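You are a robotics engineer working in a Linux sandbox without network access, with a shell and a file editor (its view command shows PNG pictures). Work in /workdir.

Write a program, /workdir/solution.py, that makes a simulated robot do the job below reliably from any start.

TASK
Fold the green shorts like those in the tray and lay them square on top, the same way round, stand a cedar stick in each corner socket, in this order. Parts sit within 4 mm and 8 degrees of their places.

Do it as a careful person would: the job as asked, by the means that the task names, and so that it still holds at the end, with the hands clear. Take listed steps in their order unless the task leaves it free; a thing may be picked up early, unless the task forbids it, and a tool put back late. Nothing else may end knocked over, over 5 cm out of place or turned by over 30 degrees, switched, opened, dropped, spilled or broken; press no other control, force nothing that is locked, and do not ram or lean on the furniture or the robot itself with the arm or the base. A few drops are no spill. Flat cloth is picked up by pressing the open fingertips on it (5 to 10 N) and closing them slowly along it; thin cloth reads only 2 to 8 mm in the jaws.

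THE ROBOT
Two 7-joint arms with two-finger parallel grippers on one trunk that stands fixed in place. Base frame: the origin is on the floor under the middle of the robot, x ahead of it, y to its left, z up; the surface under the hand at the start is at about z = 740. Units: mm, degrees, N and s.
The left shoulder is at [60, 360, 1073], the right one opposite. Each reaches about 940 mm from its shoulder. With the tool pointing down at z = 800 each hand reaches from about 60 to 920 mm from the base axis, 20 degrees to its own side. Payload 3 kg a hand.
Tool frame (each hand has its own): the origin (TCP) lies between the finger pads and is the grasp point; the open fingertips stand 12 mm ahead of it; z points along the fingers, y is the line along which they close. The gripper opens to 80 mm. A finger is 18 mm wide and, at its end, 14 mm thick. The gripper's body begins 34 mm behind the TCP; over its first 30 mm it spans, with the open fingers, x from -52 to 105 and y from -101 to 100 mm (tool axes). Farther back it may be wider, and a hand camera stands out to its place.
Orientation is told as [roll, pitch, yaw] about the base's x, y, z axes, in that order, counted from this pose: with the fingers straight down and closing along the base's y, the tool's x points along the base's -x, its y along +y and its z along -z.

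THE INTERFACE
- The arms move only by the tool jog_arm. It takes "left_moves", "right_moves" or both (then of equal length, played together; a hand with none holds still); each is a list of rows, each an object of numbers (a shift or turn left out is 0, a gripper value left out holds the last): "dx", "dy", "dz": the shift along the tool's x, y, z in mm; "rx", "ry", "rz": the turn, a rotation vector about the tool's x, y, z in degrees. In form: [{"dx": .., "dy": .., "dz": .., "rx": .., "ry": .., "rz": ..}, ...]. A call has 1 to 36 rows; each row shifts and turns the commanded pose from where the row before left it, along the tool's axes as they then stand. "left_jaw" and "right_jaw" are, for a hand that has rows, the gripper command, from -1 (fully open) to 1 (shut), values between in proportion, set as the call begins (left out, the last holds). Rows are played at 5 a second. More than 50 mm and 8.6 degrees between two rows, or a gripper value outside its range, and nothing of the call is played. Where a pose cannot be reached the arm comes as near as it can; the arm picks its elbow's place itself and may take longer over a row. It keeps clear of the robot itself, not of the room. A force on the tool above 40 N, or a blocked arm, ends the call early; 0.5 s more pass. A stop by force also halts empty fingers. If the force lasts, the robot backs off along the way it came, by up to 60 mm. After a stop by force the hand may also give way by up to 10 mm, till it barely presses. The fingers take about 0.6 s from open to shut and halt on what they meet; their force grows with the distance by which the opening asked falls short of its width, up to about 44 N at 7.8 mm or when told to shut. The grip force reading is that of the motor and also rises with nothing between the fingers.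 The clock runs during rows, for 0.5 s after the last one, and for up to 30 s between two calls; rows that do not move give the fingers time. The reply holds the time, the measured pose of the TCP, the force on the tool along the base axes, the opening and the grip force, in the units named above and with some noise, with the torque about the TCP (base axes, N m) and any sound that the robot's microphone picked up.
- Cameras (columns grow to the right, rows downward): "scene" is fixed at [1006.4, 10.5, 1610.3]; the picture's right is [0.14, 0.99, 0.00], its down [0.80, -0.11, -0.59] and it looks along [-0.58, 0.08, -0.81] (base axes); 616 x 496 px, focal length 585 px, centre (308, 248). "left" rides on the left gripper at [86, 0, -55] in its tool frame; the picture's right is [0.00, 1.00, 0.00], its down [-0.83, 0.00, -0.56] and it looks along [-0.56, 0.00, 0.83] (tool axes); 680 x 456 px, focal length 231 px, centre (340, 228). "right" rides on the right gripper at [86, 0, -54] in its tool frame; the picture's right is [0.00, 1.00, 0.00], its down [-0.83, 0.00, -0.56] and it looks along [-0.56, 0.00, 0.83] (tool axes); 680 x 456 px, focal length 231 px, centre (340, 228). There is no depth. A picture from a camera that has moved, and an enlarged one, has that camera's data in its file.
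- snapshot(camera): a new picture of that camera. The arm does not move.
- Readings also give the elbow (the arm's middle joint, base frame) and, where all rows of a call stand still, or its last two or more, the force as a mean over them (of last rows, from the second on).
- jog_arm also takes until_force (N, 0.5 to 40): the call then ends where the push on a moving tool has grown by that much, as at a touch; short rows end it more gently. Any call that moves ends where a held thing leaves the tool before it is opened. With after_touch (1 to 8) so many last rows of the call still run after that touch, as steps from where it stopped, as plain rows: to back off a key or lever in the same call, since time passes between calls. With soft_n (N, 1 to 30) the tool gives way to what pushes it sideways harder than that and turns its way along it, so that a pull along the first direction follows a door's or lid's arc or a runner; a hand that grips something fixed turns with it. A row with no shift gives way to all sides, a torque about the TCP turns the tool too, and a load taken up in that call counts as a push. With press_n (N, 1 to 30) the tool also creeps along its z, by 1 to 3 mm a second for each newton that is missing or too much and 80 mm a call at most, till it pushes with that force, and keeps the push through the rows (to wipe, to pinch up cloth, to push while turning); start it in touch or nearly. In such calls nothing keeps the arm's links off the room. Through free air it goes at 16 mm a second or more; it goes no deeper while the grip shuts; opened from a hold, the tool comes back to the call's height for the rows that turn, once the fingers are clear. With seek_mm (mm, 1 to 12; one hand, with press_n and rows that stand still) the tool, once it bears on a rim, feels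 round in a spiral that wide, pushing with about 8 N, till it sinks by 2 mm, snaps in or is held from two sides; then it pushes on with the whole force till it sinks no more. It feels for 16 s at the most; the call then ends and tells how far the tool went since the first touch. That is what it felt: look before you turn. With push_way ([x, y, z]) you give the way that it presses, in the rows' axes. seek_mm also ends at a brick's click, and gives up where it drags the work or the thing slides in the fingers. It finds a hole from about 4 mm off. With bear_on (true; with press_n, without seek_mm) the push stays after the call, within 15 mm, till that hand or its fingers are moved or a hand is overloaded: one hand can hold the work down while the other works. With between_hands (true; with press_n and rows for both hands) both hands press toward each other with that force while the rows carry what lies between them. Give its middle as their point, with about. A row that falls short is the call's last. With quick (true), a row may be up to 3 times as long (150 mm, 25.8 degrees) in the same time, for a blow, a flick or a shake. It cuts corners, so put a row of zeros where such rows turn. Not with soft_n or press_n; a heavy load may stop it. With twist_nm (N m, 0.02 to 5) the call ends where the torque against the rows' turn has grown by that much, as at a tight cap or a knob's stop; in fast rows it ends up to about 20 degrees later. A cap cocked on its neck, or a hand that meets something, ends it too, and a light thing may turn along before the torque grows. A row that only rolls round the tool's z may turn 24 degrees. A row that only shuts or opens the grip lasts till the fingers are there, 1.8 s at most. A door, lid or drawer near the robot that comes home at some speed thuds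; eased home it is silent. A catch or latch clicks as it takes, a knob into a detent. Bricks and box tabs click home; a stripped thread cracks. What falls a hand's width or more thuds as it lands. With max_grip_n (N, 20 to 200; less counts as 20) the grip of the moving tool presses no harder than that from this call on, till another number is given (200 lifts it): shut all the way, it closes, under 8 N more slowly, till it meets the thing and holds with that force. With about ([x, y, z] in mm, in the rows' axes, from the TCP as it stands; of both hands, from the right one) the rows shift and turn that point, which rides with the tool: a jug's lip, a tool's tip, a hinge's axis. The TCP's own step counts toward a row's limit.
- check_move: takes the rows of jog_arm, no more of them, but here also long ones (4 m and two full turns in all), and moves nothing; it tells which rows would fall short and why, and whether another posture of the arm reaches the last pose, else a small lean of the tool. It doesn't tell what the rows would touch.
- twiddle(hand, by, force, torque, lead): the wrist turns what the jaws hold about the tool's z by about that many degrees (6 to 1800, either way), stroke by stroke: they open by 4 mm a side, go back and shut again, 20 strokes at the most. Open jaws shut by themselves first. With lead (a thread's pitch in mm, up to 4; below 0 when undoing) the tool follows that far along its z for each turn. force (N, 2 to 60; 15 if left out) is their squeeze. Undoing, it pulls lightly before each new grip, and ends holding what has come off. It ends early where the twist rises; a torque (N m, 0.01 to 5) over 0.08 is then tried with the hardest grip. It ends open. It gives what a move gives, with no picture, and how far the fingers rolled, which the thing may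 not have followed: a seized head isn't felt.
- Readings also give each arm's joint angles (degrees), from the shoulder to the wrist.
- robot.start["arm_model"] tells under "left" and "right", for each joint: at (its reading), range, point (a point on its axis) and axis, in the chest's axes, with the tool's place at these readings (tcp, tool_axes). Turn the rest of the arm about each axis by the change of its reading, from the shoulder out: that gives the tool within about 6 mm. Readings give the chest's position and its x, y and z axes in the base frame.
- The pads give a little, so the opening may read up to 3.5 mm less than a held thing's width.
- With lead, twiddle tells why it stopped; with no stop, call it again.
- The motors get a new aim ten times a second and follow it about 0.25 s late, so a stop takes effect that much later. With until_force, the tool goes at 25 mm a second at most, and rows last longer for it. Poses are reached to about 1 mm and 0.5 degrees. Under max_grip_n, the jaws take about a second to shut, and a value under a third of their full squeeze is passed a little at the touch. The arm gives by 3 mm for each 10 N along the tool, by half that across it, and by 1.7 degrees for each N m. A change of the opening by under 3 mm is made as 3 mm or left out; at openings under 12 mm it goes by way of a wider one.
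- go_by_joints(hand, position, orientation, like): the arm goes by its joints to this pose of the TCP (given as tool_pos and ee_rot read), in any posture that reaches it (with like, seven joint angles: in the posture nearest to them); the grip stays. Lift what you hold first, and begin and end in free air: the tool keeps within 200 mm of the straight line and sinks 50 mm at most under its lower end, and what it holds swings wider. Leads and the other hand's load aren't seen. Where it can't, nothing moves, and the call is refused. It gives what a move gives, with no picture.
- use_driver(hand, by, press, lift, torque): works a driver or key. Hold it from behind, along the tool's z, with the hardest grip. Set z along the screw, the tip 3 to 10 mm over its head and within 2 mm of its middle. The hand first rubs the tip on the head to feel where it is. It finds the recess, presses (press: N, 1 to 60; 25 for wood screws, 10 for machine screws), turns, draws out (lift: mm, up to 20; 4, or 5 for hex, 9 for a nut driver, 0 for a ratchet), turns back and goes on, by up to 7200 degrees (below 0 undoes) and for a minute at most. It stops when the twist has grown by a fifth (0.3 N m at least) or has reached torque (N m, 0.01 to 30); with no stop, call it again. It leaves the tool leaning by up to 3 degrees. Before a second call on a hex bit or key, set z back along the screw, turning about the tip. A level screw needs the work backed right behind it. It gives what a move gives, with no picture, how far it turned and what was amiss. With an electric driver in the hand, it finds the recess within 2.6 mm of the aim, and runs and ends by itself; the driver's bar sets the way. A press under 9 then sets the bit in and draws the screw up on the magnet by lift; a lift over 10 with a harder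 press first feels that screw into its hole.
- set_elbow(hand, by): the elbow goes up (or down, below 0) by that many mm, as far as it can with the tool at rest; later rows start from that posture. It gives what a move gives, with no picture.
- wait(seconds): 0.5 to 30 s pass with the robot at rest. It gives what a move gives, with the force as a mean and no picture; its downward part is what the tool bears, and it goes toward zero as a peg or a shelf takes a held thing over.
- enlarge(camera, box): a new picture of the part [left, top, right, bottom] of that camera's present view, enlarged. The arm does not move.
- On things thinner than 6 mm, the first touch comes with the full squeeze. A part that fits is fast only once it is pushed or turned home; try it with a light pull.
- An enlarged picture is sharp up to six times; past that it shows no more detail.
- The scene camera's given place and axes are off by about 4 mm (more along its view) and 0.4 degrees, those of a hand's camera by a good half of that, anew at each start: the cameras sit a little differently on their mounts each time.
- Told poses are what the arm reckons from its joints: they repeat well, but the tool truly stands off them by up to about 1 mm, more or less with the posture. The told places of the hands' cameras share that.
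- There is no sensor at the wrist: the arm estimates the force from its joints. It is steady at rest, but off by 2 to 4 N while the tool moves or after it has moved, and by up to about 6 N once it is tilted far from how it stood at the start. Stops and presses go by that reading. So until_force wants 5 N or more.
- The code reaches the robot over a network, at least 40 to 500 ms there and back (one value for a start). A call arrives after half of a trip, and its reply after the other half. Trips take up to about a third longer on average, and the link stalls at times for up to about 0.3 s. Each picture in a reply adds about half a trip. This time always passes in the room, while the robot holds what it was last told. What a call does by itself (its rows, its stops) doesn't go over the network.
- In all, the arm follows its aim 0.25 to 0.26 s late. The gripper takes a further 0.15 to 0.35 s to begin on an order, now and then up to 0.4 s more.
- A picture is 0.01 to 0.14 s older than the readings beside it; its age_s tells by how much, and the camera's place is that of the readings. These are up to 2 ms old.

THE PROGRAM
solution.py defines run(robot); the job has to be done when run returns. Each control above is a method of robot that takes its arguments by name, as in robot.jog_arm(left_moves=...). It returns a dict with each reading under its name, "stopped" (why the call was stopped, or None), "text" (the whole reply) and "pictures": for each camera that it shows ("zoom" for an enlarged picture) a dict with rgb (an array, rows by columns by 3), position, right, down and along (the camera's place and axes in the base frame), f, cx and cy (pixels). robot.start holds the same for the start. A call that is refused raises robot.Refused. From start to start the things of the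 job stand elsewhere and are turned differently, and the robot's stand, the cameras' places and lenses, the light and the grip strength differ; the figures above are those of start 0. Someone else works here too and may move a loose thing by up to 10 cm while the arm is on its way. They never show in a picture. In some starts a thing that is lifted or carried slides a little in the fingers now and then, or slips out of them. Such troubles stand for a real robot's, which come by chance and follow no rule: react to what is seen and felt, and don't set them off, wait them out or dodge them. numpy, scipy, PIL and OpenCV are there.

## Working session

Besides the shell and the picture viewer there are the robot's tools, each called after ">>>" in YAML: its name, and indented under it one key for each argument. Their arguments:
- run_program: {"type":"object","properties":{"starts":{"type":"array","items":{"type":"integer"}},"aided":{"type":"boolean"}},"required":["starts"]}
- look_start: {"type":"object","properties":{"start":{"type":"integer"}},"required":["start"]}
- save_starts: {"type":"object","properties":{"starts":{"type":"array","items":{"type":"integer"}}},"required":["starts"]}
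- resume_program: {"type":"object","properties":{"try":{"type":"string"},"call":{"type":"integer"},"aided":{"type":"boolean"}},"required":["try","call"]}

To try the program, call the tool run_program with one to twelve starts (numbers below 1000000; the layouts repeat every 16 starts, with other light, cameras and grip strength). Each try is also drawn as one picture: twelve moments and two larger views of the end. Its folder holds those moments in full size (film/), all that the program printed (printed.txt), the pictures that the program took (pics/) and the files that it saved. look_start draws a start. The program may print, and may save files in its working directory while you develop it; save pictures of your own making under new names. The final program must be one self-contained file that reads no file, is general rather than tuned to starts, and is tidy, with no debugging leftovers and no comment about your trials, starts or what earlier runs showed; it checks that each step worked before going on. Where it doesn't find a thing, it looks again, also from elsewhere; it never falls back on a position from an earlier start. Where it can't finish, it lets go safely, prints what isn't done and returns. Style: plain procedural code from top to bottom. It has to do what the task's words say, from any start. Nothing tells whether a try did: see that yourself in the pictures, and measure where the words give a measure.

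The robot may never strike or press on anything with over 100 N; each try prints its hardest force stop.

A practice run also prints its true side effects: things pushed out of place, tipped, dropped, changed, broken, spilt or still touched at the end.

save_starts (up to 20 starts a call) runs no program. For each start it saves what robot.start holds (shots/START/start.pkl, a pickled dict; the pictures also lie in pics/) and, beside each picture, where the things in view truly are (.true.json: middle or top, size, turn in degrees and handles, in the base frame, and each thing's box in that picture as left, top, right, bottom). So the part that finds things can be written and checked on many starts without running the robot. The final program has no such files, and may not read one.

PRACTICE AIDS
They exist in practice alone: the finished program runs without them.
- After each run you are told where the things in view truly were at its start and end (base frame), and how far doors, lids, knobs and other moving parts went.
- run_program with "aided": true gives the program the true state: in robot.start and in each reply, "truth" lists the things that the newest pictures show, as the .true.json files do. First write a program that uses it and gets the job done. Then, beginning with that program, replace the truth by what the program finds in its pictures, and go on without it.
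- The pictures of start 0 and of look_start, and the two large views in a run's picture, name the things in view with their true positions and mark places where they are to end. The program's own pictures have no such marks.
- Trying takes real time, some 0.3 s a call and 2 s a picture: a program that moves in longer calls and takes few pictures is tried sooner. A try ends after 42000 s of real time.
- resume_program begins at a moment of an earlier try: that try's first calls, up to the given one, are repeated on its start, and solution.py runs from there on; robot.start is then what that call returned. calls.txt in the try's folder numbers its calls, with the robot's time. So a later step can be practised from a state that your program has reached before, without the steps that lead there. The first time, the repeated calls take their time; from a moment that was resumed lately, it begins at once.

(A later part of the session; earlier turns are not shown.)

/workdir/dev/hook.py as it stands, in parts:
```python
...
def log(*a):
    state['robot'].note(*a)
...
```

>>> run_program:
  starts: [9,11,10,15,43,58,26,31,25,27,42,47]
  aided: true

```text
start 9: the program ran to its end; ended at 227 s after 117 calls; force stops 0; side effects: wk store was pushed out of place; picture: runs/009_start9/film.png
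truly, at the start (base frame, mm): green shorts middle [463.0, 287.0, 765.0], its own corners (two of the hem, then the upper outer ends) [[503.0, 216.0, 741.0], [488.0, 356.0, 741.0], [463.0, 325.0, 773.0], [481.0, 288.0, 750.0]], the middle of its top edge [485.0, 395.0, 751.0], 25% lying open; cedar stick middle [282.0, -164.0, 771.0], turned -129.0 degrees; cedar stick middle [252.0, -71.0, 771.0], turned -87.0 degrees; cedar stick middle [262.0, 116.0, 771.0], turned -14.0 degrees; cedar stick middle [236.0, -267.0, 771.0], turned 46.0 degrees; folded blue shorts middle [536.0, -148.0, 770.0], turned -89.0 degrees; folded beige shorts middle [520.0, -159.0, 754.0], turned -91.0 degrees; storage tray middle [535.0, -150.0, 758.0], turned -90.0 degrees
truly, at the end (base frame, mm): green shorts middle [901.0, -329.0, 767.0], its own corners (two of the hem, then the upper outer ends) [[872.0, -302.0, 768.0], [820.0, -281.0, 752.0], [934.0, -284.0, 754.0], [912.0, -286.0, 747.0]], the middle of its top edge [927.0, -165.0, 747.0], 16% lying open; cedar stick middle [282.0, -164.0, 771.0], turned -129.0 degrees; cedar stick middle [251.0, -73.0, 771.0], turned -86.0 degrees; cedar stick middle [450.0, -469.0, 771.0], turned 0.0 degrees; cedar stick middle [236.0, -267.0, 771.0], turned 46.0 degrees; folded blue shorts middle [701.0, -269.0, 779.0], turned -92.0 degrees; storage tray middle [671.0, -258.0, 765.0], turned -98.0 degrees; folded beige shorts middle [688.0, -281.0, 761.0], turned -92.0 degrees

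start 11: the program ran to its end; ended at 249 s after 122 calls; force stops 0; side effects: none; picture: runs/009_start11/film.png
truly, at the start (base frame, mm): green shorts middle [556.0, 377.0, 765.0], its own corners (two of the hem, then the upper outer ends) [[611.0, 317.0, 741.0], [565.0, 450.0, 741.0], [547.0, 414.0, 773.0], [573.0, 382.0, 750.0]], the middle of its top edge [553.0, 487.0, 751.0], 25% lying open; cedar stick middle [308.0, -240.0, 771.0], turned 68.0 degrees; cedar stick middle [409.0, 78.0, 771.0], turned -10.0 degrees; cedar stick middle [332.0, -163.0, 771.0], turned -84.0 degrees; cedar stick middle [301.0, -25.0, 771.0], turned 142.0 degrees; folded blue shorts middle [586.0, -148.0, 770.0], turned -89.0 degrees; folded beige shorts middle [570.0, -159.0, 754.0], turned -91.0 degrees; storage tray middle [585.0, -150.0, 758.0], turned -90.0 degrees
truly, at the end (base frame, mm): green shorts middle [636.0, -99.0, 791.0], its own corners (two of the hem, then the upper outer ends) [[619.0, -282.0, 780.0], [505.0, 68.0, 760.0], [764.0, 78.0, 742.0], [707.0, -11.0, 789.0]], the middle of its top edge [843.0, -85.0, 741.0], 42% lying open; cedar stick middle [308.0, -240.0, 771.0], turned 68.0 degrees; cedar stick middle [450.0, -470.0, 771.0], turned 0.0 degrees; cedar stick middle [332.0, -163.0, 771.0], turned -84.0 degrees; cedar stick middle [537.0, -470.0, 771.0], turned 180.0 degrees; folded blue shorts middle [586.0, -148.0, 770.0], turned -89.0 degrees; folded beige shorts middle [570.0, -159.0, 754.0], turned -91.0 degrees; storage tray middle [585.0, -150.0, 758.0], turned -90.0 degrees

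start 10: the program ran to its end; ended at 206 s after 117 calls; force stops 1, the hardest at 40 N; side effects: none; picture: runs/009_start10/film.png
truly, at the start (base frame, mm): green shorts middle [623.0, 313.0, 765.0], its own corners (two of the hem, then the upper outer ends) [[670.0, 246.0, 741.0], [641.0, 384.0, 741.0], [619.0, 351.0, 773.0], [641.0, 316.0, 750.0]], the middle of its top edge [634.0, 423.0, 751.0], 25% lying open; cedar stick middle [354.0, -73.0, 771.0], turned 155.0 degrees; cedar stick middle [398.0, -181.0, 771.0], turned 17.0 degrees; cedar stick middle [371.0, -325.0, 771.0], turned 37.0 degrees; cedar stick middle [383.0, -127.0, 771.0], turned -107.0 degrees; folded blue shorts middle [636.0, -198.0, 770.0], turned -89.0 degrees; folded beige shorts middle [620.0, -209.0, 754.0], turned -91.0 degrees; storage tray middle [635.0, -200.0, 758.0], turned -90.0 degrees
truly, at the end (base frame, mm): green shorts middle [637.0, -117.0, 782.0], its own corners (two of the hem, then the upper outer ends) [[396.0, 11.0, 743.0], [647.0, -361.0, 782.0], [641.0, -154.0, 788.0], [749.0, 99.0, 754.0]], the middle of its top edge [779.0, -18.0, 804.0], 46% lying open; cedar stick middle [452.0, -520.0, 771.0], turned -180.0 degrees; cedar stick middle [398.0, -181.0, 771.0], turned 17.0 degrees; cedar stick middle [371.0, -325.0, 771.0], turned 37.0 degrees; cedar stick middle [383.0, -127.0, 771.0], turned -107.0 degrees; folded blue shorts middle [636.0, -198.0, 770.0], turned -89.0 degrees; folded beige shorts middle [620.0, -209.0, 754.0], turned -91.0 degrees; storage tray middle [635.0, -200.0, 758.0], turned -90.0 degrees

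start 15: the program ran to its end; ended at 285 s after 126 calls; force stops 0; side effects: none; picture: runs/009_start15/film.png
truly, at the start (base frame, mm): green shorts middle [537.0, 290.0, 765.0], its own corners (two of the hem, then the upper outer ends) [[555.0, 211.0, 741.0], [580.0, 350.0, 741.0], [548.0, 327.0, 773.0], [555.0, 287.0, 750.0]], the middle of its top edge [588.0, 388.0, 751.0], 25% lying open; cedar stick middle [353.0, 115.0, 771.0], turned -119.0 degrees; cedar stick middle [356.0, 29.0, 771.0], turned 131.0 degrees; cedar stick middle [338.0, -95.0, 771.0], turned 128.0 degrees; cedar stick middle [396.0, -305.0, 771.0], turned 8.0 degrees; folded blue shorts middle [636.0, -148.0, 770.0], turned -89.0 degrees; folded beige shorts middle [620.0, -159.0, 754.0], turned -91.0 degrees; storage tray middle [635.0, -150.0, 758.0], turned -90.0 degrees
truly, at the end (base frame, mm): green shorts middle [516.0, 177.0, 764.0], its own corners (two of the hem, then the upper outer ends) [[375.0, 140.0, 743.0], [374.0, 198.0, 743.0], [436.0, 261.0, 776.0], [563.0, 318.0, 746.0]], the middle of its top edge [550.0, 245.0, 813.0], 26% lying open; cedar stick middle [451.0, -470.0, 771.0], turned -90.0 degrees; cedar stick middle [542.0, -469.0, 771.0], turned 90.0 degrees; cedar stick middle [338.0, -95.0, 771.0], turned 128.0 degrees; cedar stick middle [396.0, -305.0, 771.0], turned 8.0 degrees; folded blue shorts middle [636.0, -148.0, 770.0], turned -89.0 degrees; folded beige shorts middle [620.0, -159.0, 754.0], turned -91.0 degrees; storage tray middle [635.0, -150.0, 758.0], turned -90.0 degrees

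start 43: the program ran to its end; ended at 94 s after 50 calls; force stops 0; side effects: wk shorts is still touched; picture: runs/009_start43/film.png
truly, at the start (base frame, mm): green shorts middle [556.0, 377.0, 765.0], its own corners (two of the hem, then the upper outer ends) [[611.0, 317.0, 741.0], [564.0, 450.0, 741.0], [547.0, 414.0, 773.0], [573.0, 382.0, 750.0]], the middle of its top edge [553.0, 487.0, 751.0], 25% lying open; cedar stick middle [308.0, -240.0, 771.0], turned 68.0 degrees; cedar stick middle [409.0, 79.0, 771.0], turned -10.0 degrees; cedar stick middle [332.0, -163.0, 771.0], turned -84.0 degrees; cedar stick middle [301.0, -25.0, 771.0], turned 142.0 degrees; folded blue shorts middle [586.0, -148.0, 770.0], turned -89.0 degrees; folded beige shorts middle [570.0, -159.0, 754.0], turned -91.0 degrees; storage tray middle [585.0, -150.0, 758.0], turned -90.0 degrees
truly, at the end (base frame, mm): green shorts middle [407.0, -213.0, 1227.0], its own corners (two of the hem, then the upper outer ends) [[398.0, -182.0, 1638.0], [436.0, -181.0, 945.0], [416.0, -282.0, 965.0], [379.0, -122.0, 1184.0]], the middle of its top edge [310.0, -245.0, 1102.0], 11% lying open; cedar stick middle [308.0, -240.0, 771.0], turned 68.0 degrees; cedar stick middle [452.0, -470.0, 771.0], turned 0.0 degrees; cedar stick middle [332.0, -163.0, 771.0], turned -84.0 degrees; cedar stick middle [542.0, -469.0, 771.0], turned -180.0 degrees; folded blue shorts middle [586.0, -148.0, 770.0], turned -89.0 degrees; folded beige shorts middle [570.0, -159.0, 754.0], turned -91.0 degrees; storage tray middle [585.0, -150.0, 758.0], turned -90.0 degrees
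missed H2

start 58: the program ran to its end; ended at 188 s after 117 calls; force stops 1, the hardest at 47 N; side effects: none; picture: runs/009_start58/film.png
truly, at the start (base frame, mm): green shorts middle [623.0, 313.0, 765.0], its own corners (two of the hem, then the upper outer ends) [[670.0, 246.0, 741.0], [641.0, 384.0, 741.0], [619.0, 351.0, 773.0], [641.0, 316.0, 750.0]], the middle of its top edge [634.0, 423.0, 751.0], 25% lying open; cedar stick middle [354.0, -73.0, 771.0], turned 155.0 degrees; cedar stick middle [398.0, -181.0, 771.0], turned 17.0 degrees; cedar stick middle [371.0, -325.0, 771.0], turned 37.0 degrees; cedar stick middle [383.0, -127.0, 771.0], turned -107.0 degrees; folded blue shorts middle [636.0, -198.0, 770.0], turned -89.0 degrees; folded beige shorts middle [620.0, -209.0, 754.0], turned -91.0 degrees; storage tray middle [635.0, -200.0, 758.0], turned -90.0 degrees
truly, at the end (base frame, mm): green shorts middle [639.0, -127.0, 793.0], its own corners (two of the hem, then the upper outer ends) [[698.0, -266.0, 780.0], [666.0, 46.0, 754.0], [623.0, -51.0, 803.0], [742.0, -229.0, 784.0]], the middle of its top edge [747.0, -42.0, 797.0], 32% lying open; cedar stick middle [450.0, -520.0, 771.0], turned 180.0 degrees; cedar stick middle [398.0, -181.0, 771.0], turned 17.0 degrees; cedar stick middle [371.0, -325.0, 771.0], turned 37.0 degrees; cedar stick middle [383.0, -127.0, 771.0], turned -107.0 degrees; folded blue shorts middle [636.0, -198.0, 770.0], turned -89.0 degrees; folded beige shorts middle [620.0, -209.0, 754.0], turned -91.0 degrees; storage tray middle [635.0, -200.0, 758.0], turned -90.0 degrees

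start 26: the program ran to its end; ended at 205 s after 118 calls; force stops 0; side effects: none; picture: runs/009_start26/film.png
truly, at the start (base frame, mm): green shorts middle [623.0, 313.0, 765.0], its own corners (two of the hem, then the upper outer ends) [[670.0, 246.0, 741.0], [641.0, 384.0, 741.0], [619.0, 351.0, 773.0], [641.0, 316.0, 750.0]], the middle of its top edge [634.0, 423.0, 751.0], 25% lying open; cedar stick middle [354.0, -73.0, 771.0], turned 155.0 degrees; cedar stick middle [398.0, -181.0, 771.0], turned 17.0 degrees; cedar stick middle [371.0, -325.0, 771.0], turned 37.0 degrees; cedar stick middle [383.0, -127.0, 771.0], turned -107.0 degrees; folded blue shorts middle [636.0, -198.0, 770.0], turned -89.0 degrees; folded beige shorts middle [620.0, -209.0, 754.0], turned -91.0 degrees; storage tray middle [635.0, -200.0, 758.0], turned -90.0 degrees
truly, at the end (base frame, mm): green shorts middle [655.0, -160.0, 795.0], its own corners (two of the hem, then the upper outer ends) [[486.0, -58.0, 783.0], [733.0, -118.0, 807.0], [634.0, -20.0, 798.0], [651.0, 10.0, 769.0]], the middle of its top edge [803.0, -40.0, 808.0], 28% lying open; cedar stick middle [449.0, -521.0, 771.0], turned 180.0 degrees; cedar stick middle [398.0, -181.0, 771.0], turned 17.0 degrees; cedar stick middle [371.0, -325.0, 771.0], turned 37.0 degrees; cedar stick middle [383.0, -127.0, 771.0], turned -107.0 degrees; folded blue shorts middle [636.0, -198.0, 770.0], turned -89.0 degrees; folded beige shorts middle [620.0, -209.0, 754.0], turned -91.0 degrees; storage tray middle [635.0, -200.0, 758.0], turned -90.0 degrees

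start 31: the program ran to its end; ended at 256 s after 124 calls; force stops 3, the hardest at 63 N; side effects: wk cedar0 on the floor; picture: runs/009_start31/film.png
truly, at the start (base frame, mm): green shorts middle [537.0, 290.0, 765.0], its own corners (two of the hem, then the upper outer ends) [[555.0, 211.0, 741.0], [580.0, 350.0, 741.0], [548.0, 327.0, 773.0], [555.0, 287.0, 750.0]], the middle of its top edge [588.0, 388.0, 751.0], 25% lying open; cedar stick middle [353.0, 115.0, 771.0], turned -119.0 degrees; cedar stick middle [356.0, 29.0, 771.0], turned 131.0 degrees; cedar stick middle [338.0, -95.0, 771.0], turned 128.0 degrees; cedar stick middle [396.0, -305.0, 771.0], turned 8.0 degrees; folded blue shorts middle [636.0, -148.0, 770.0], turned -89.0 degrees; folded beige shorts middle [620.0, -159.0, 754.0], turned -91.0 degrees; storage tray middle [635.0, -150.0, 758.0], turned -90.0 degrees
truly, at the end (base frame, mm): green shorts middle [673.0, -27.0, 799.0], its own corners (two of the hem, then the upper outer ends) [[574.0, 78.0, 743.0], [683.0, 80.0, 748.0], [625.0, 30.0, 792.0], [620.0, -2.0, 804.0]], the middle of its top edge [732.0, 11.0, 816.0], 22% lying open; cedar stick middle [540.0, -470.0, 771.0], turned 90.0 degrees; cedar stick middle [338.0, -95.0, 771.0], turned 128.0 degrees; cedar stick middle [396.0, -305.0, 771.0], turned 8.0 degrees; folded blue shorts middle [636.0, -148.0, 770.0], turned -89.0 degrees; folded beige shorts middle [620.0, -159.0, 754.0], turned -91.0 degrees; storage tray middle [635.0, -150.0, 758.0], turned -90.0 degrees

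start 25: the program ran to its end; ended at 74 s after 45 calls; force stops 0; side effects: wk shorts is still touched; picture: runs/009_start25/film.png
truly, at the start (base frame, mm): green shorts middle [463.0, 287.0, 765.0], its own corners (two of the hem, then the upper outer ends) [[503.0, 216.0, 741.0], [488.0, 356.0, 741.0], [463.0, 325.0, 773.0], [481.0, 288.0, 750.0]], the middle of its top edge [485.0, 395.0, 751.0], 25% lying open; cedar stick middle [282.0, -164.0, 771.0], turned -129.0 degrees; cedar stick middle [252.0, -71.0, 771.0], turned -87.0 degrees; cedar stick middle [262.0, 116.0, 771.0], turned -14.0 degrees; cedar stick middle [236.0, -267.0, 771.0], turned 46.0 degrees; folded blue shorts middle [536.0, -148.0, 770.0], turned -89.0 degrees; folded beige shorts middle [520.0, -159.0, 754.0], turned -91.0 degrees; storage tray middle [535.0, -150.0, 758.0], turned -90.0 degrees
truly, at the end (base frame, mm): green shorts middle [412.0, -211.0, 1234.0], its own corners (two of the hem, then the upper outer ends) [[378.0, -185.0, 1638.0], [476.0, -139.0, 951.0], [457.0, -252.0, 968.0], [337.0, -162.0, 1191.0]], the middle of its top edge [355.0, -298.0, 1107.0], 11% lying open; cedar stick middle [282.0, -164.0, 771.0], turned -129.0 degrees; cedar stick middle [252.0, -71.0, 771.0], turned -87.0 degrees; cedar stick middle [452.0, -470.0, 771.0], turned 0.0 degrees; cedar stick middle [236.0, -267.0, 771.0], turned 46.0 degrees; folded blue shorts middle [536.0, -148.0, 770.0], turned -89.0 degrees; folded beige shorts middle [520.0, -159.0, 754.0], turned -91.0 degrees; storage tray middle [535.0, -150.0, 758.0], turned -90.0 degrees
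missed H2

start 27: the program ran to its end; ended at 82 s after 50 calls; force stops 0; side effects: wk shorts is still touched; picture: runs/009_start27/film.png
truly, at the start (base frame, mm): green shorts middle [556.0, 377.0, 765.0], its own corners (two of the hem, then the upper outer ends) [[611.0, 317.0, 741.0], [565.0, 450.0, 741.0], [547.0, 414.0, 773.0], [573.0, 382.0, 750.0]], the middle of its top edge [553.0, 487.0, 751.0], 25% lying open; cedar stick middle [308.0, -240.0, 771.0], turned 68.0 degrees; cedar stick middle [409.0, 78.0, 771.0], turned -10.0 degrees; cedar stick middle [332.0, -163.0, 771.0], turned -84.0 degrees; cedar stick middle [301.0, -25.0, 771.0], turned 142.0 degrees; folded blue shorts middle [586.0, -148.0, 770.0], turned -89.0 degrees; folded beige shorts middle [570.0, -159.0, 754.0], turned -91.0 degrees; storage tray middle [585.0, -150.0, 758.0], turned -90.0 degrees
truly, at the end (base frame, mm): green shorts middle [418.0, -205.0, 1220.0], its own corners (two of the hem, then the upper outer ends) [[384.0, -189.0, 1624.0], [464.0, -150.0, 940.0], [485.0, -242.0, 960.0], [330.0, -166.0, 1177.0]], the middle of its top edge [381.0, -299.0, 1096.0], 12% lying open; cedar stick middle [308.0, -240.0, 771.0], turned 68.0 degrees; cedar stick middle [451.0, -470.0, 771.0], turned 0.0 degrees; cedar stick middle [332.0, -163.0, 771.0], turned -84.0 degrees; cedar stick middle [540.0, -471.0, 771.0], turned -180.0 degrees; folded blue shorts middle [586.0, -148.0, 770.0], turned -89.0 degrees; folded beige shorts middle [570.0, -159.0, 754.0], turned -91.0 degrees; storage tray middle [585.0, -150.0, 758.0], turned -90.0 degrees
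missed H2

start 42: the program ran to its end; ended at 203 s after 117 calls; force stops 1, the hardest at 43 N; side effects: none; picture: runs/009_start42/film.png
truly, at the start (base frame, mm): green shorts middle [623.0, 313.0, 765.0], its own corners (two of the hem, then the upper outer ends) [[670.0, 246.0, 741.0], [641.0, 385.0, 741.0], [619.0, 351.0, 773.0], [641.0, 316.0, 750.0]], the middle of its top edge [634.0, 423.0, 751.0], 25% lying open; cedar stick middle [354.0, -73.0, 771.0], turned 155.0 degrees; cedar stick middle [398.0, -181.0, 771.0], turned 17.0 degrees; cedar stick middle [372.0, -325.0, 771.0], turned 37.0 degrees; cedar stick middle [383.0, -127.0, 771.0], turned -107.0 degrees; folded blue shorts middle [636.0, -198.0, 770.0], turned -89.0 degrees; folded beige shorts middle [620.0, -209.0, 754.0], turned -91.0 degrees; storage tray middle [635.0, -200.0, 758.0], turned -90.0 degrees
truly, at the end (base frame, mm): green shorts middle [468.0, 149.0, 762.0], its own corners (two of the hem, then the upper outer ends) [[270.0, 122.0, 723.0], [574.0, 29.0, 751.0], [470.0, 204.0, 741.0], [699.0, 138.0, 747.0]], the middle of its top edge [577.0, 228.0, 742.0], 31% lying open; cedar stick middle [448.0, -521.0, 771.0], turned 180.0 degrees; cedar stick middle [398.0, -181.0, 771.0], turned 17.0 degrees; cedar stick middle [372.0, -325.0, 771.0], turned 37.0 degrees; cedar stick middle [383.0, -127.0, 771.0], turned -107.0 degrees; folded blue shorts middle [636.0, -198.0, 770.0], turned -89.0 degrees; folded beige shorts middle [620.0, -209.0, 754.0], turned -91.0 degrees; storage tray middle [635.0, -200.0, 758.0], turned -90.0 degrees

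start 47: the program ran to its end; ended at 245 s after 122 calls; force stops 0; side effects: none; picture: runs/009_start47/film.png
truly, at the start (base frame, mm): green shorts middle [537.0, 290.0, 765.0], its own corners (two of the hem, then the upper outer ends) [[555.0, 211.0, 741.0], [580.0, 350.0, 741.0], [548.0, 327.0, 773.0], [555.0, 287.0, 750.0]], the middle of its top edge [588.0, 388.0, 751.0], 25% lying open; cedar stick middle [353.0, 115.0, 771.0], turned -119.0 degrees; cedar stick middle [356.0, 29.0, 771.0], turned 131.0 degrees; cedar stick middle [338.0, -95.0, 771.0], turned 128.0 degrees; cedar stick middle [396.0, -305.0, 771.0], turned 8.0 degrees; folded blue shorts middle [636.0, -148.0, 770.0], turned -89.0 degrees; folded beige shorts middle [620.0, -159.0, 754.0], turned -91.0 degrees; storage tray middle [635.0, -150.0, 758.0], turned -90.0 degrees
truly, at the end (base frame, mm): green shorts middle [663.0, -111.0, 801.0], its own corners (two of the hem, then the upper outer ends) [[642.0, -16.0, 782.0], [596.0, -293.0, 780.0], [763.0, -43.0, 779.0], [781.0, -94.0, 828.0]], the middle of its top edge [728.0, 43.0, 755.0], 30% lying open; cedar stick middle [449.0, -470.0, 771.0], turned -90.0 degrees; cedar stick middle [541.0, -470.0, 771.0], turned 90.0 degrees; cedar stick middle [338.0, -95.0, 771.0], turned 128.0 degrees; cedar stick middle [396.0, -305.0, 771.0], turned 8.0 degrees; folded blue shorts middle [636.0, -148.0, 770.0], turned -89.0 degrees; folded beige shorts middle [620.0, -159.0, 754.0], turned -91.0 degrees; storage tray middle [635.0, -150.0, 758.0], turned -90.0 degrees
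```

```bash
cd /workdir; for k in 9 11 10 15 58 26 31 42 47; do echo -n "runs/009_start$k "; done > tmp/lanes; python3 dev/sheet.py tmp/s.png 6 330 flat:1,halved:1,end1:1 $(cat tmp/lanes)
```

```text
(no output)
```

View /workdir/tmp/s.png

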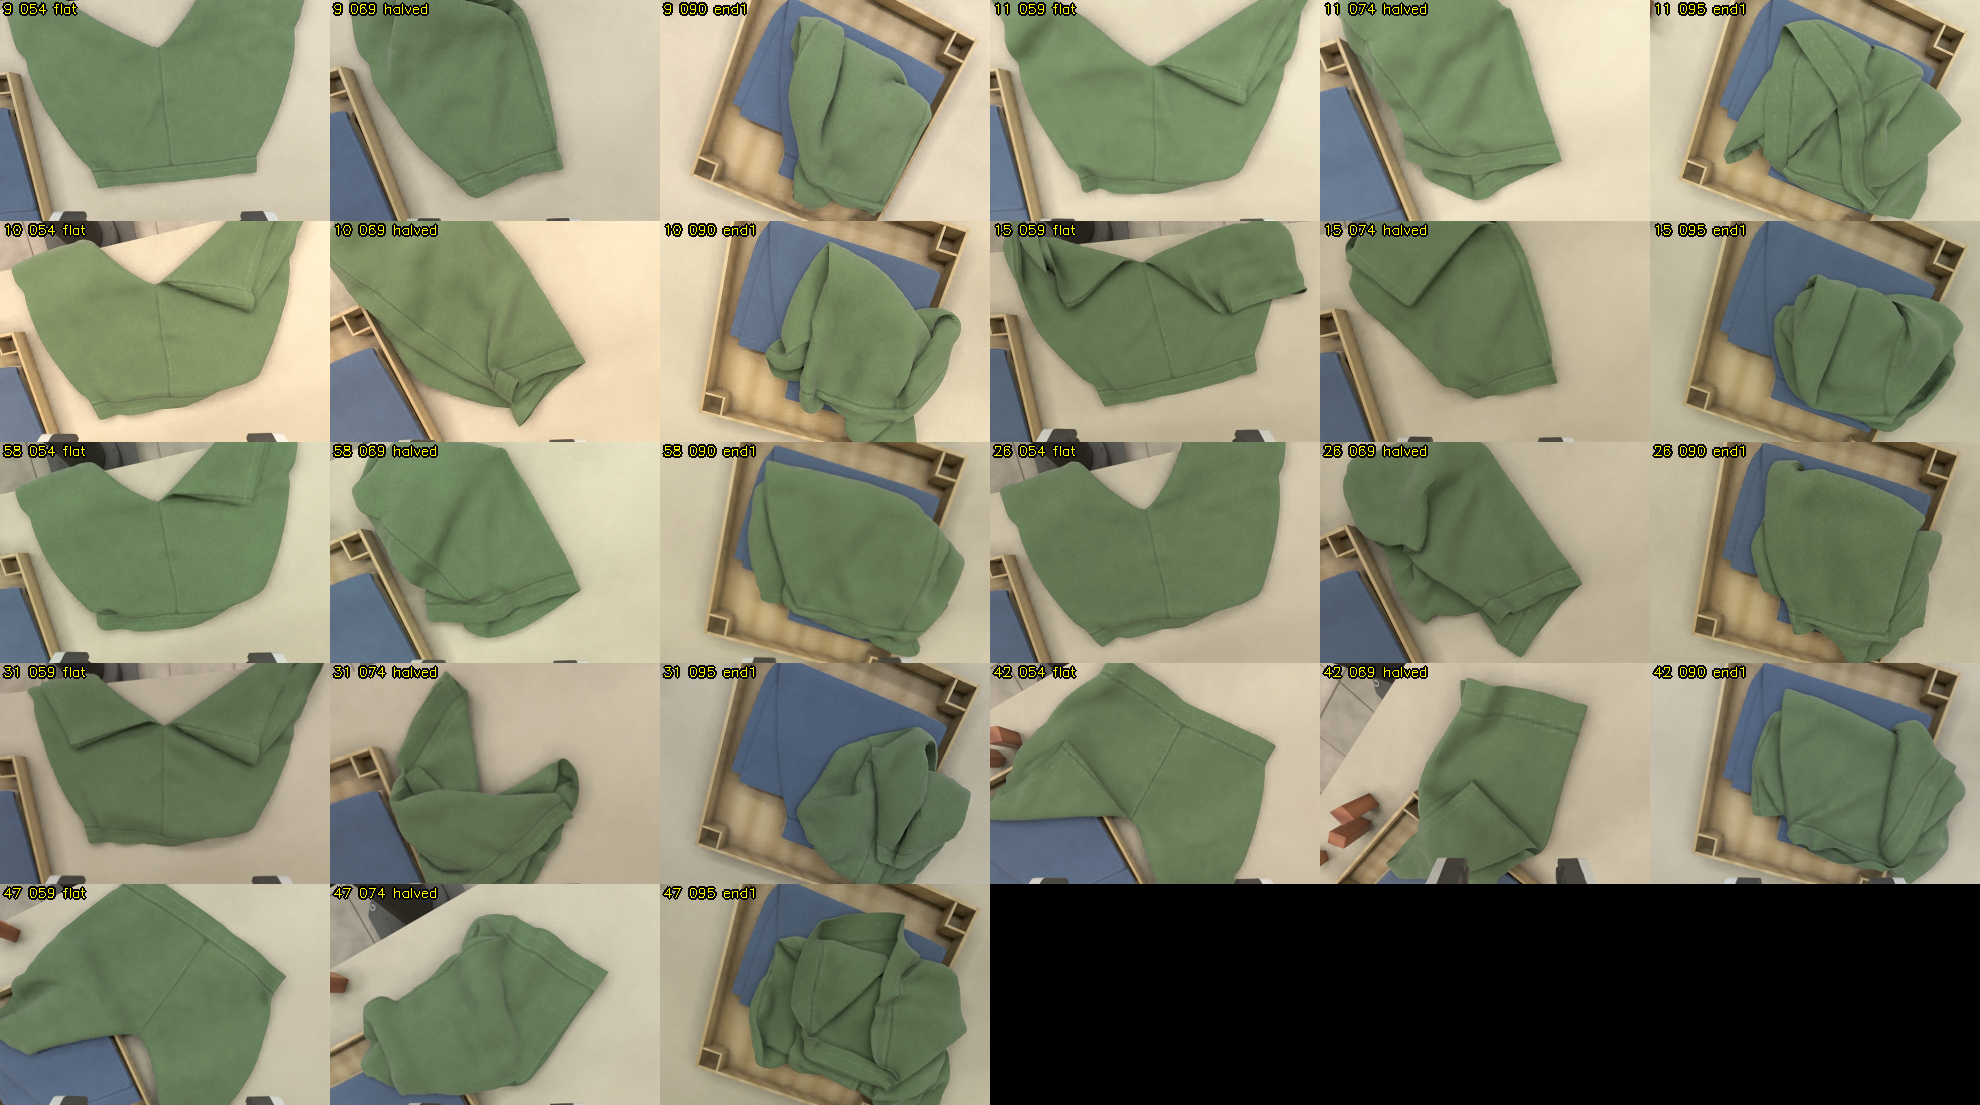

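```bash
cd /workdir; python3 dev/sheet.py tmp/s.png 6 330 tent:2,hanging:2,legs:2,long:1,hanging2:2,end2:1 runs/009_start{9,58,26,42,15}
```

```text
(no output)
```

View /workdir/tmp/s.png

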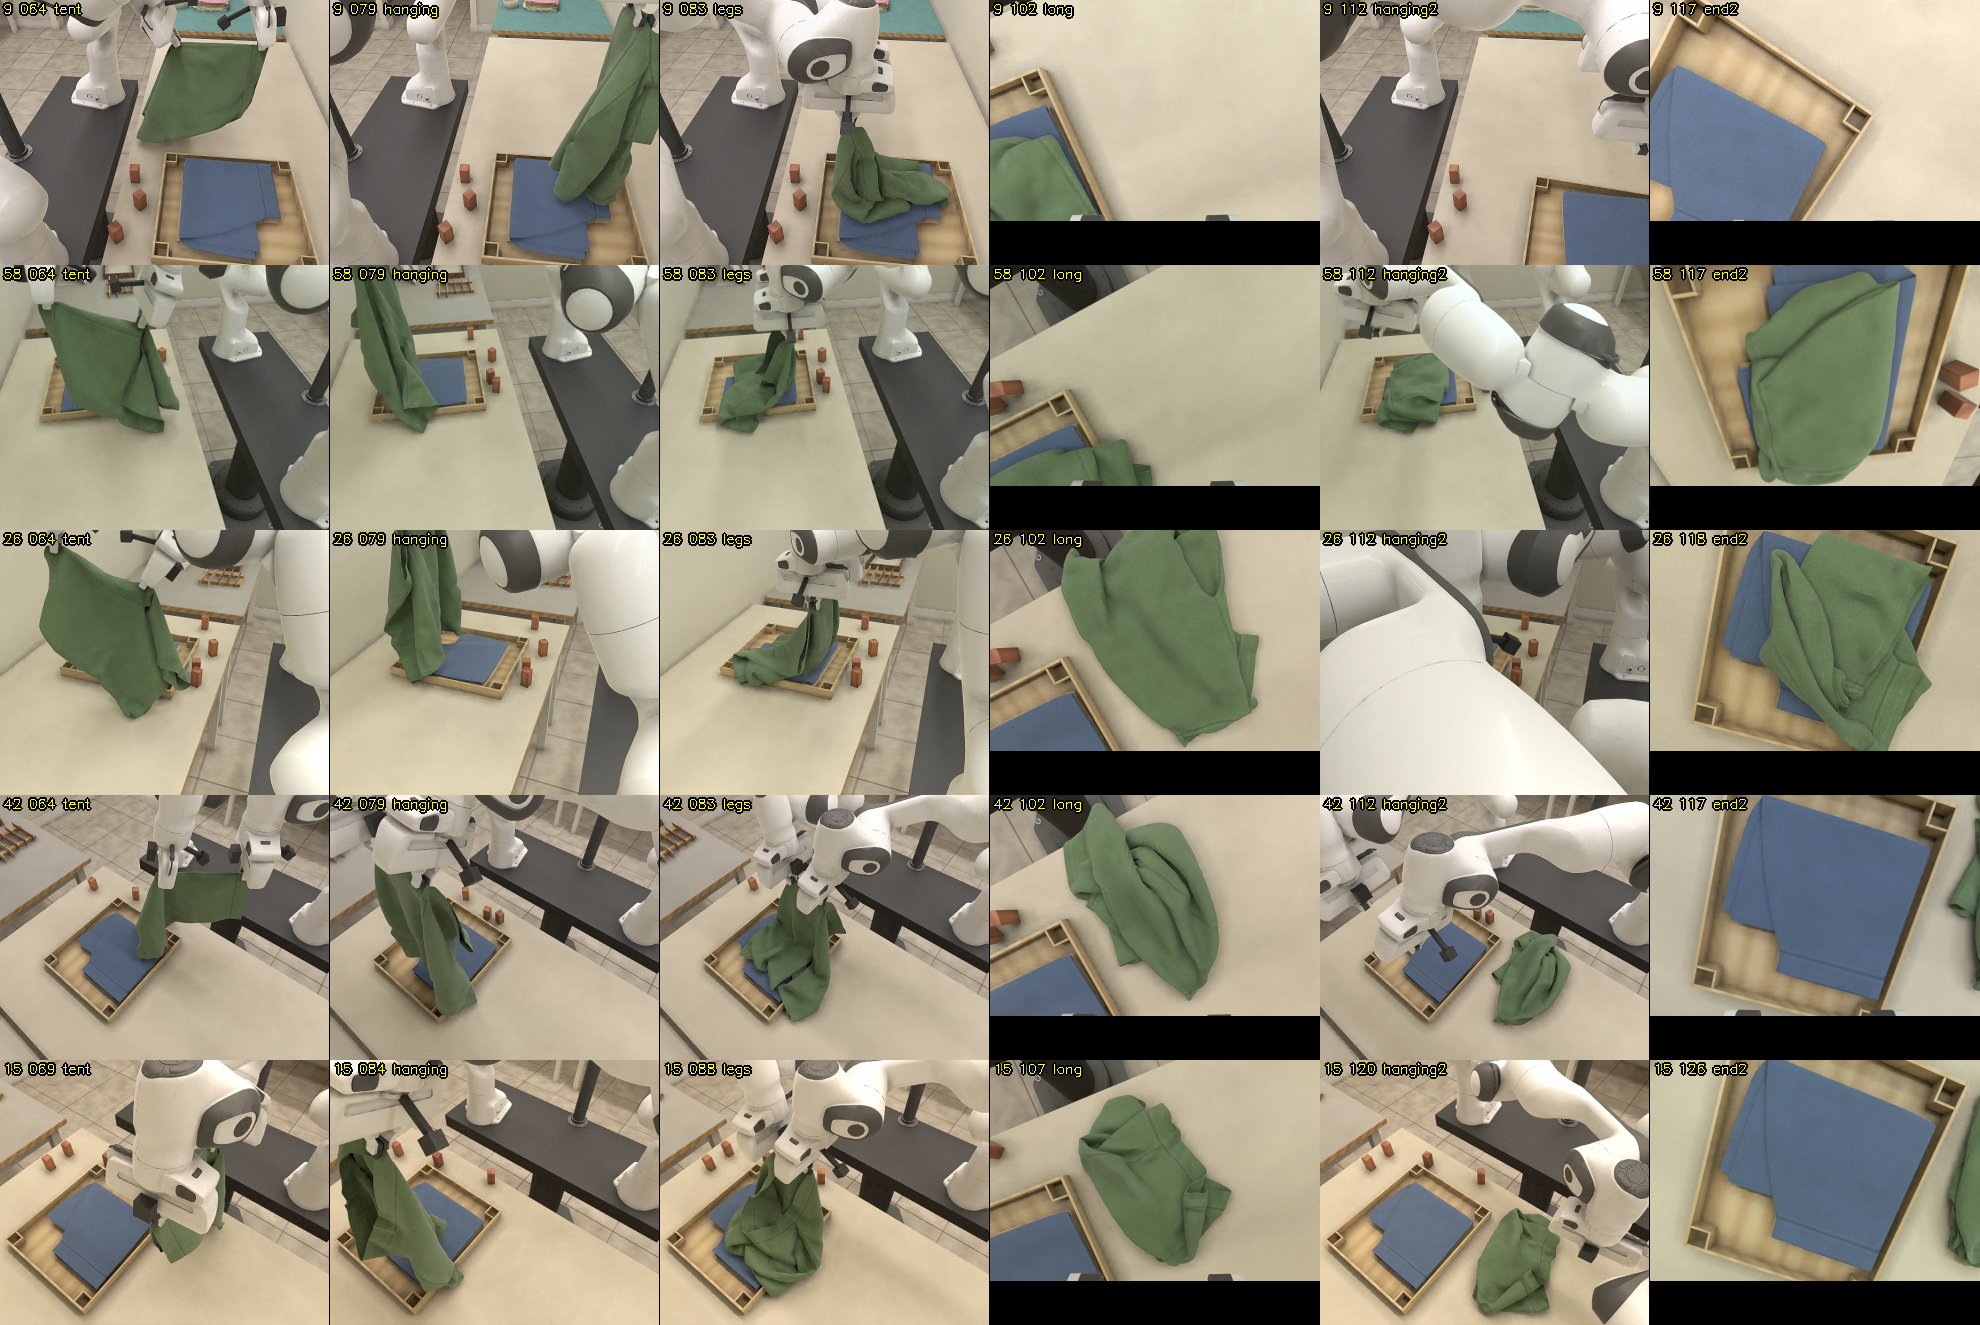

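```bash
cd /workdir; cat > dev/lg.py <<'E'
# usage: lg.py tags rundirs : for each tag, the last jog before it (openings) and the truth
import sys,re
tags=sys.argv[1].split(',')
for d in sys.argv[2:]:
    last={}; seen=set(); print(d.split('start')[-1])
    for l in open(d+'/log.txt'):
        for m in re.finditer(r'\| ([LR])\[\d+\] \[([^\]]*)\] \[[^\]]*\] F\[([^\]]*)\] w([\d.]+)',l):
            last[m[1]]=f"{m[1]}{[round(float(v)) for v in m[2].split(',')]} Fz{m[3].split(',')[2].strip()} w{m[4]}".replace(', ',',')
        m=re.search(r'tag=(\w+)(.*)',l)
        if m and m[1] in tags and m[1] not in seen and 'TRUE' in l:
            seen.add(m[1]); print('  ',m[1],last.get('L'),last.get('R'),m[2].replace(', ',',').replace('TRUE ','').split(' top')[0])
E
python3 dev/lg.py seam,tent,band,hanging runs/009_start{9,58,26,42,15,11}; grep -h -o '!!.*' runs/009_start*/log.txt | cut -c1-60 | sed 's/[0-9]\+/#/g' | sort | uniq -c | sort -rn | head; python3 dev/sheet.py tmp/s.png 4 480 seam:0,seam:1,band:0,band:1 runs/009_start{9,58,42}
```

```text
9
   seam L[586,322,756] Fz7.5 w8.1 R[361,328,758] Fz7.1 w2.3  H[[183,42,680],[198,587,664]] W[[601,503,748],[595,166,749]] N[606,318,750]
   tent L[578,103,1129] Fz-1.6 w8.1 R[357,107,1125] Fz-0.7 w2.3  H[[242,123,742],[280,174,765]] W[[593,109,936],[584,102,928]] N[599,99,1124]
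   band L[582,318,756] Fz8.8 w4.9 R[574,228,757] Fz6.2 w5.5  H[[234,121,741],[251,178,742]] W[[590,207,741],[610,164,756]] N[597,336,746]
   hanging L[611,-15,1276] Fz1.2 w4.6 R[612,-104,1274] Fz-3.6 w5.5  H[[538,-119,805],[670,-131,788]] W[[644,-134,1240],[664,-145,1223]] N[626,1,1260]
58
   seam L[652,262,756] Fz7.5 w3.9 R[428,233,757] Fz7.6 w2.6  H[[300,23,623],[263,548,660]] W[[577,411,741],[625,90,754]] N[671,263,753]
   tent L[681,43,1204] Fz-0.6 w3.4 R[472,15,1124] Fz-2.4 w2.6  H[[365,25,784],[429,81,752]] W[[714,4,1011],[687,24,1013]] N[699,45,1201]
   band L[647,270,756] Fz6.9 w7.8 R[639,129,759] Fz7.4 w5.5  H[[351,49,741],[422,96,748]] W[[698,104,759],[653,111,748]] N[665,278,748]
   hanging L[714,-66,1276] Fz-0.6 w2.9 R[714,-207,1276] Fz-1.6 w2.9  H[[693,-277,815],[658,39,748]] W[[790,-117,1109],[727,-211,1252]] N[735,-56,1273]
26
   seam L[649,267,757] Fz6.7 w4.7 R[429,215,757] Fz8.6 w4.3  H[[290,13,635],[289,537,651]] W[[583,426,741],[666,123,745]] N[675,267,755]
   tent L[699,52,1205] Fz-1.5 w4.7 R[495,4,1124] Fz-2.5 w4.3  H[[392,-3,817],[517,93,752]] W[[752,43,1018],[735,55,1048]] N[725,53,1204]
   band L[648,282,759] Fz7.3 w3.7 R[651,167,759] Fz7.1 w3.7  H[[377,22,741],[519,102,742]] W[[769,158,751],[668,154,775]] N[655,301,748]
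   hanging L[710,-65,1278] Fz-2.3 w3.7 R[712,-181,1277] Fz0.2 w3.7  H[[674,-242,813],[740,-3,743]] W[[651,25,1112],[726,-194,1291]] N[717,-43,1268]
42
   seam L[496,212,756] Fz6.7 w8.1 R[633,36,756] Fz7.6 w3.9  H[[458,-246,755],[981,44,749]] W[[622,350,743],[353,138,756]] N[483,225,751]
   tent L[354,102,1129] Fz-1.9 w8.1 R[491,-74,1129] Fz-2.0 w3.6  H[[493,-161,770],[604,-105,780]] W[[354,144,932],[337,128,955]] N[340,116,1124]
   band L[524,233,760] Fz7.6 w4.8 R[423,157,759] Fz6.7 w3.0  H[[484,-182,771],[605,-91,780]] W[[381,154,744],[394,163,752]] N[535,247,750]
   hanging L[713,-66,1275] Fz-2.4 w4.2 R[711,-196,1278] Fz0.6 w2.7  H[[744,-262,810],[703,11,742]] W[[701,33,1092],[687,-210,1269]] N[715,-46,1257]
15
   seam L[624,352,756] Fz7.0 w3.2 R[403,327,758] Fz9.1 w4.5  H[[250,72,670],[444,622,752]] W[[601,532,745],[641,205,742]] N[643,353,752]
   tent L[650,135,1130] Fz-1.0 w3.2 R[425,108,1124] Fz-3.8 w3.8  H[[322,121,742],[385,183,763]] W[[638,170,935],[616,142,940]] N[668,136,1125]
   band L[614,350,757] Fz7.1 w2.9 R[599,261,757] Fz5.6 w2.9  H[[315,170,742],[388,198,741]] W[[615,236,741],[604,210,741]] N[631,357,751]
   hanging L[715,-12,1279] Fz4.2 w2.9 R[714,-103,1277] Fz-8.1 w2.9  H[[650,-122,805],[670,55,749]] W[[777,-36,1105],[766,-92,1197]] N[737,-1,1268]
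11
   seam L[664,297,756] Fz7.1 w6.5 R[438,284,758] Fz7.5 w2.5  H[[234,31,736],[295,628,763]] W[[657,481,742],[637,143,747]] N[685,295,755]
   tent L[676,79,1131] Fz0.5 w6.2 R[453,63,1124] Fz-2.8 w2.5  H[[323,91,797],[380,131,743]] W[[706,59,932],[650,56,939]] N[698,79,1128]
   band L[666,296,757] Fz7.0 w2.5 R[687,155,756] Fz6.8 w3.0  H[[286,87,741],[353,122,741]] W[[700,135,743],[659,135,747]] N[676,308,745]
   hanging L[663,-16,1276] Fz0.8 w2.5 R[659,-158,1276] Fz0.3 w3.0  H[[644,58,742],[694,-190,812]] W[[668,-180,1261],[620,-112,1150]] N[676,-7,1267]
     12 !! right hand out of reach, approached as far as the arm can
     12 !! left hand out of reach, approached as far as the arm can:
      1 !! stopped in row # (right hand): the held thing left the to
      1 !! stopped in row # (right hand): the held thing left the t
      1 !! heard: thud
```

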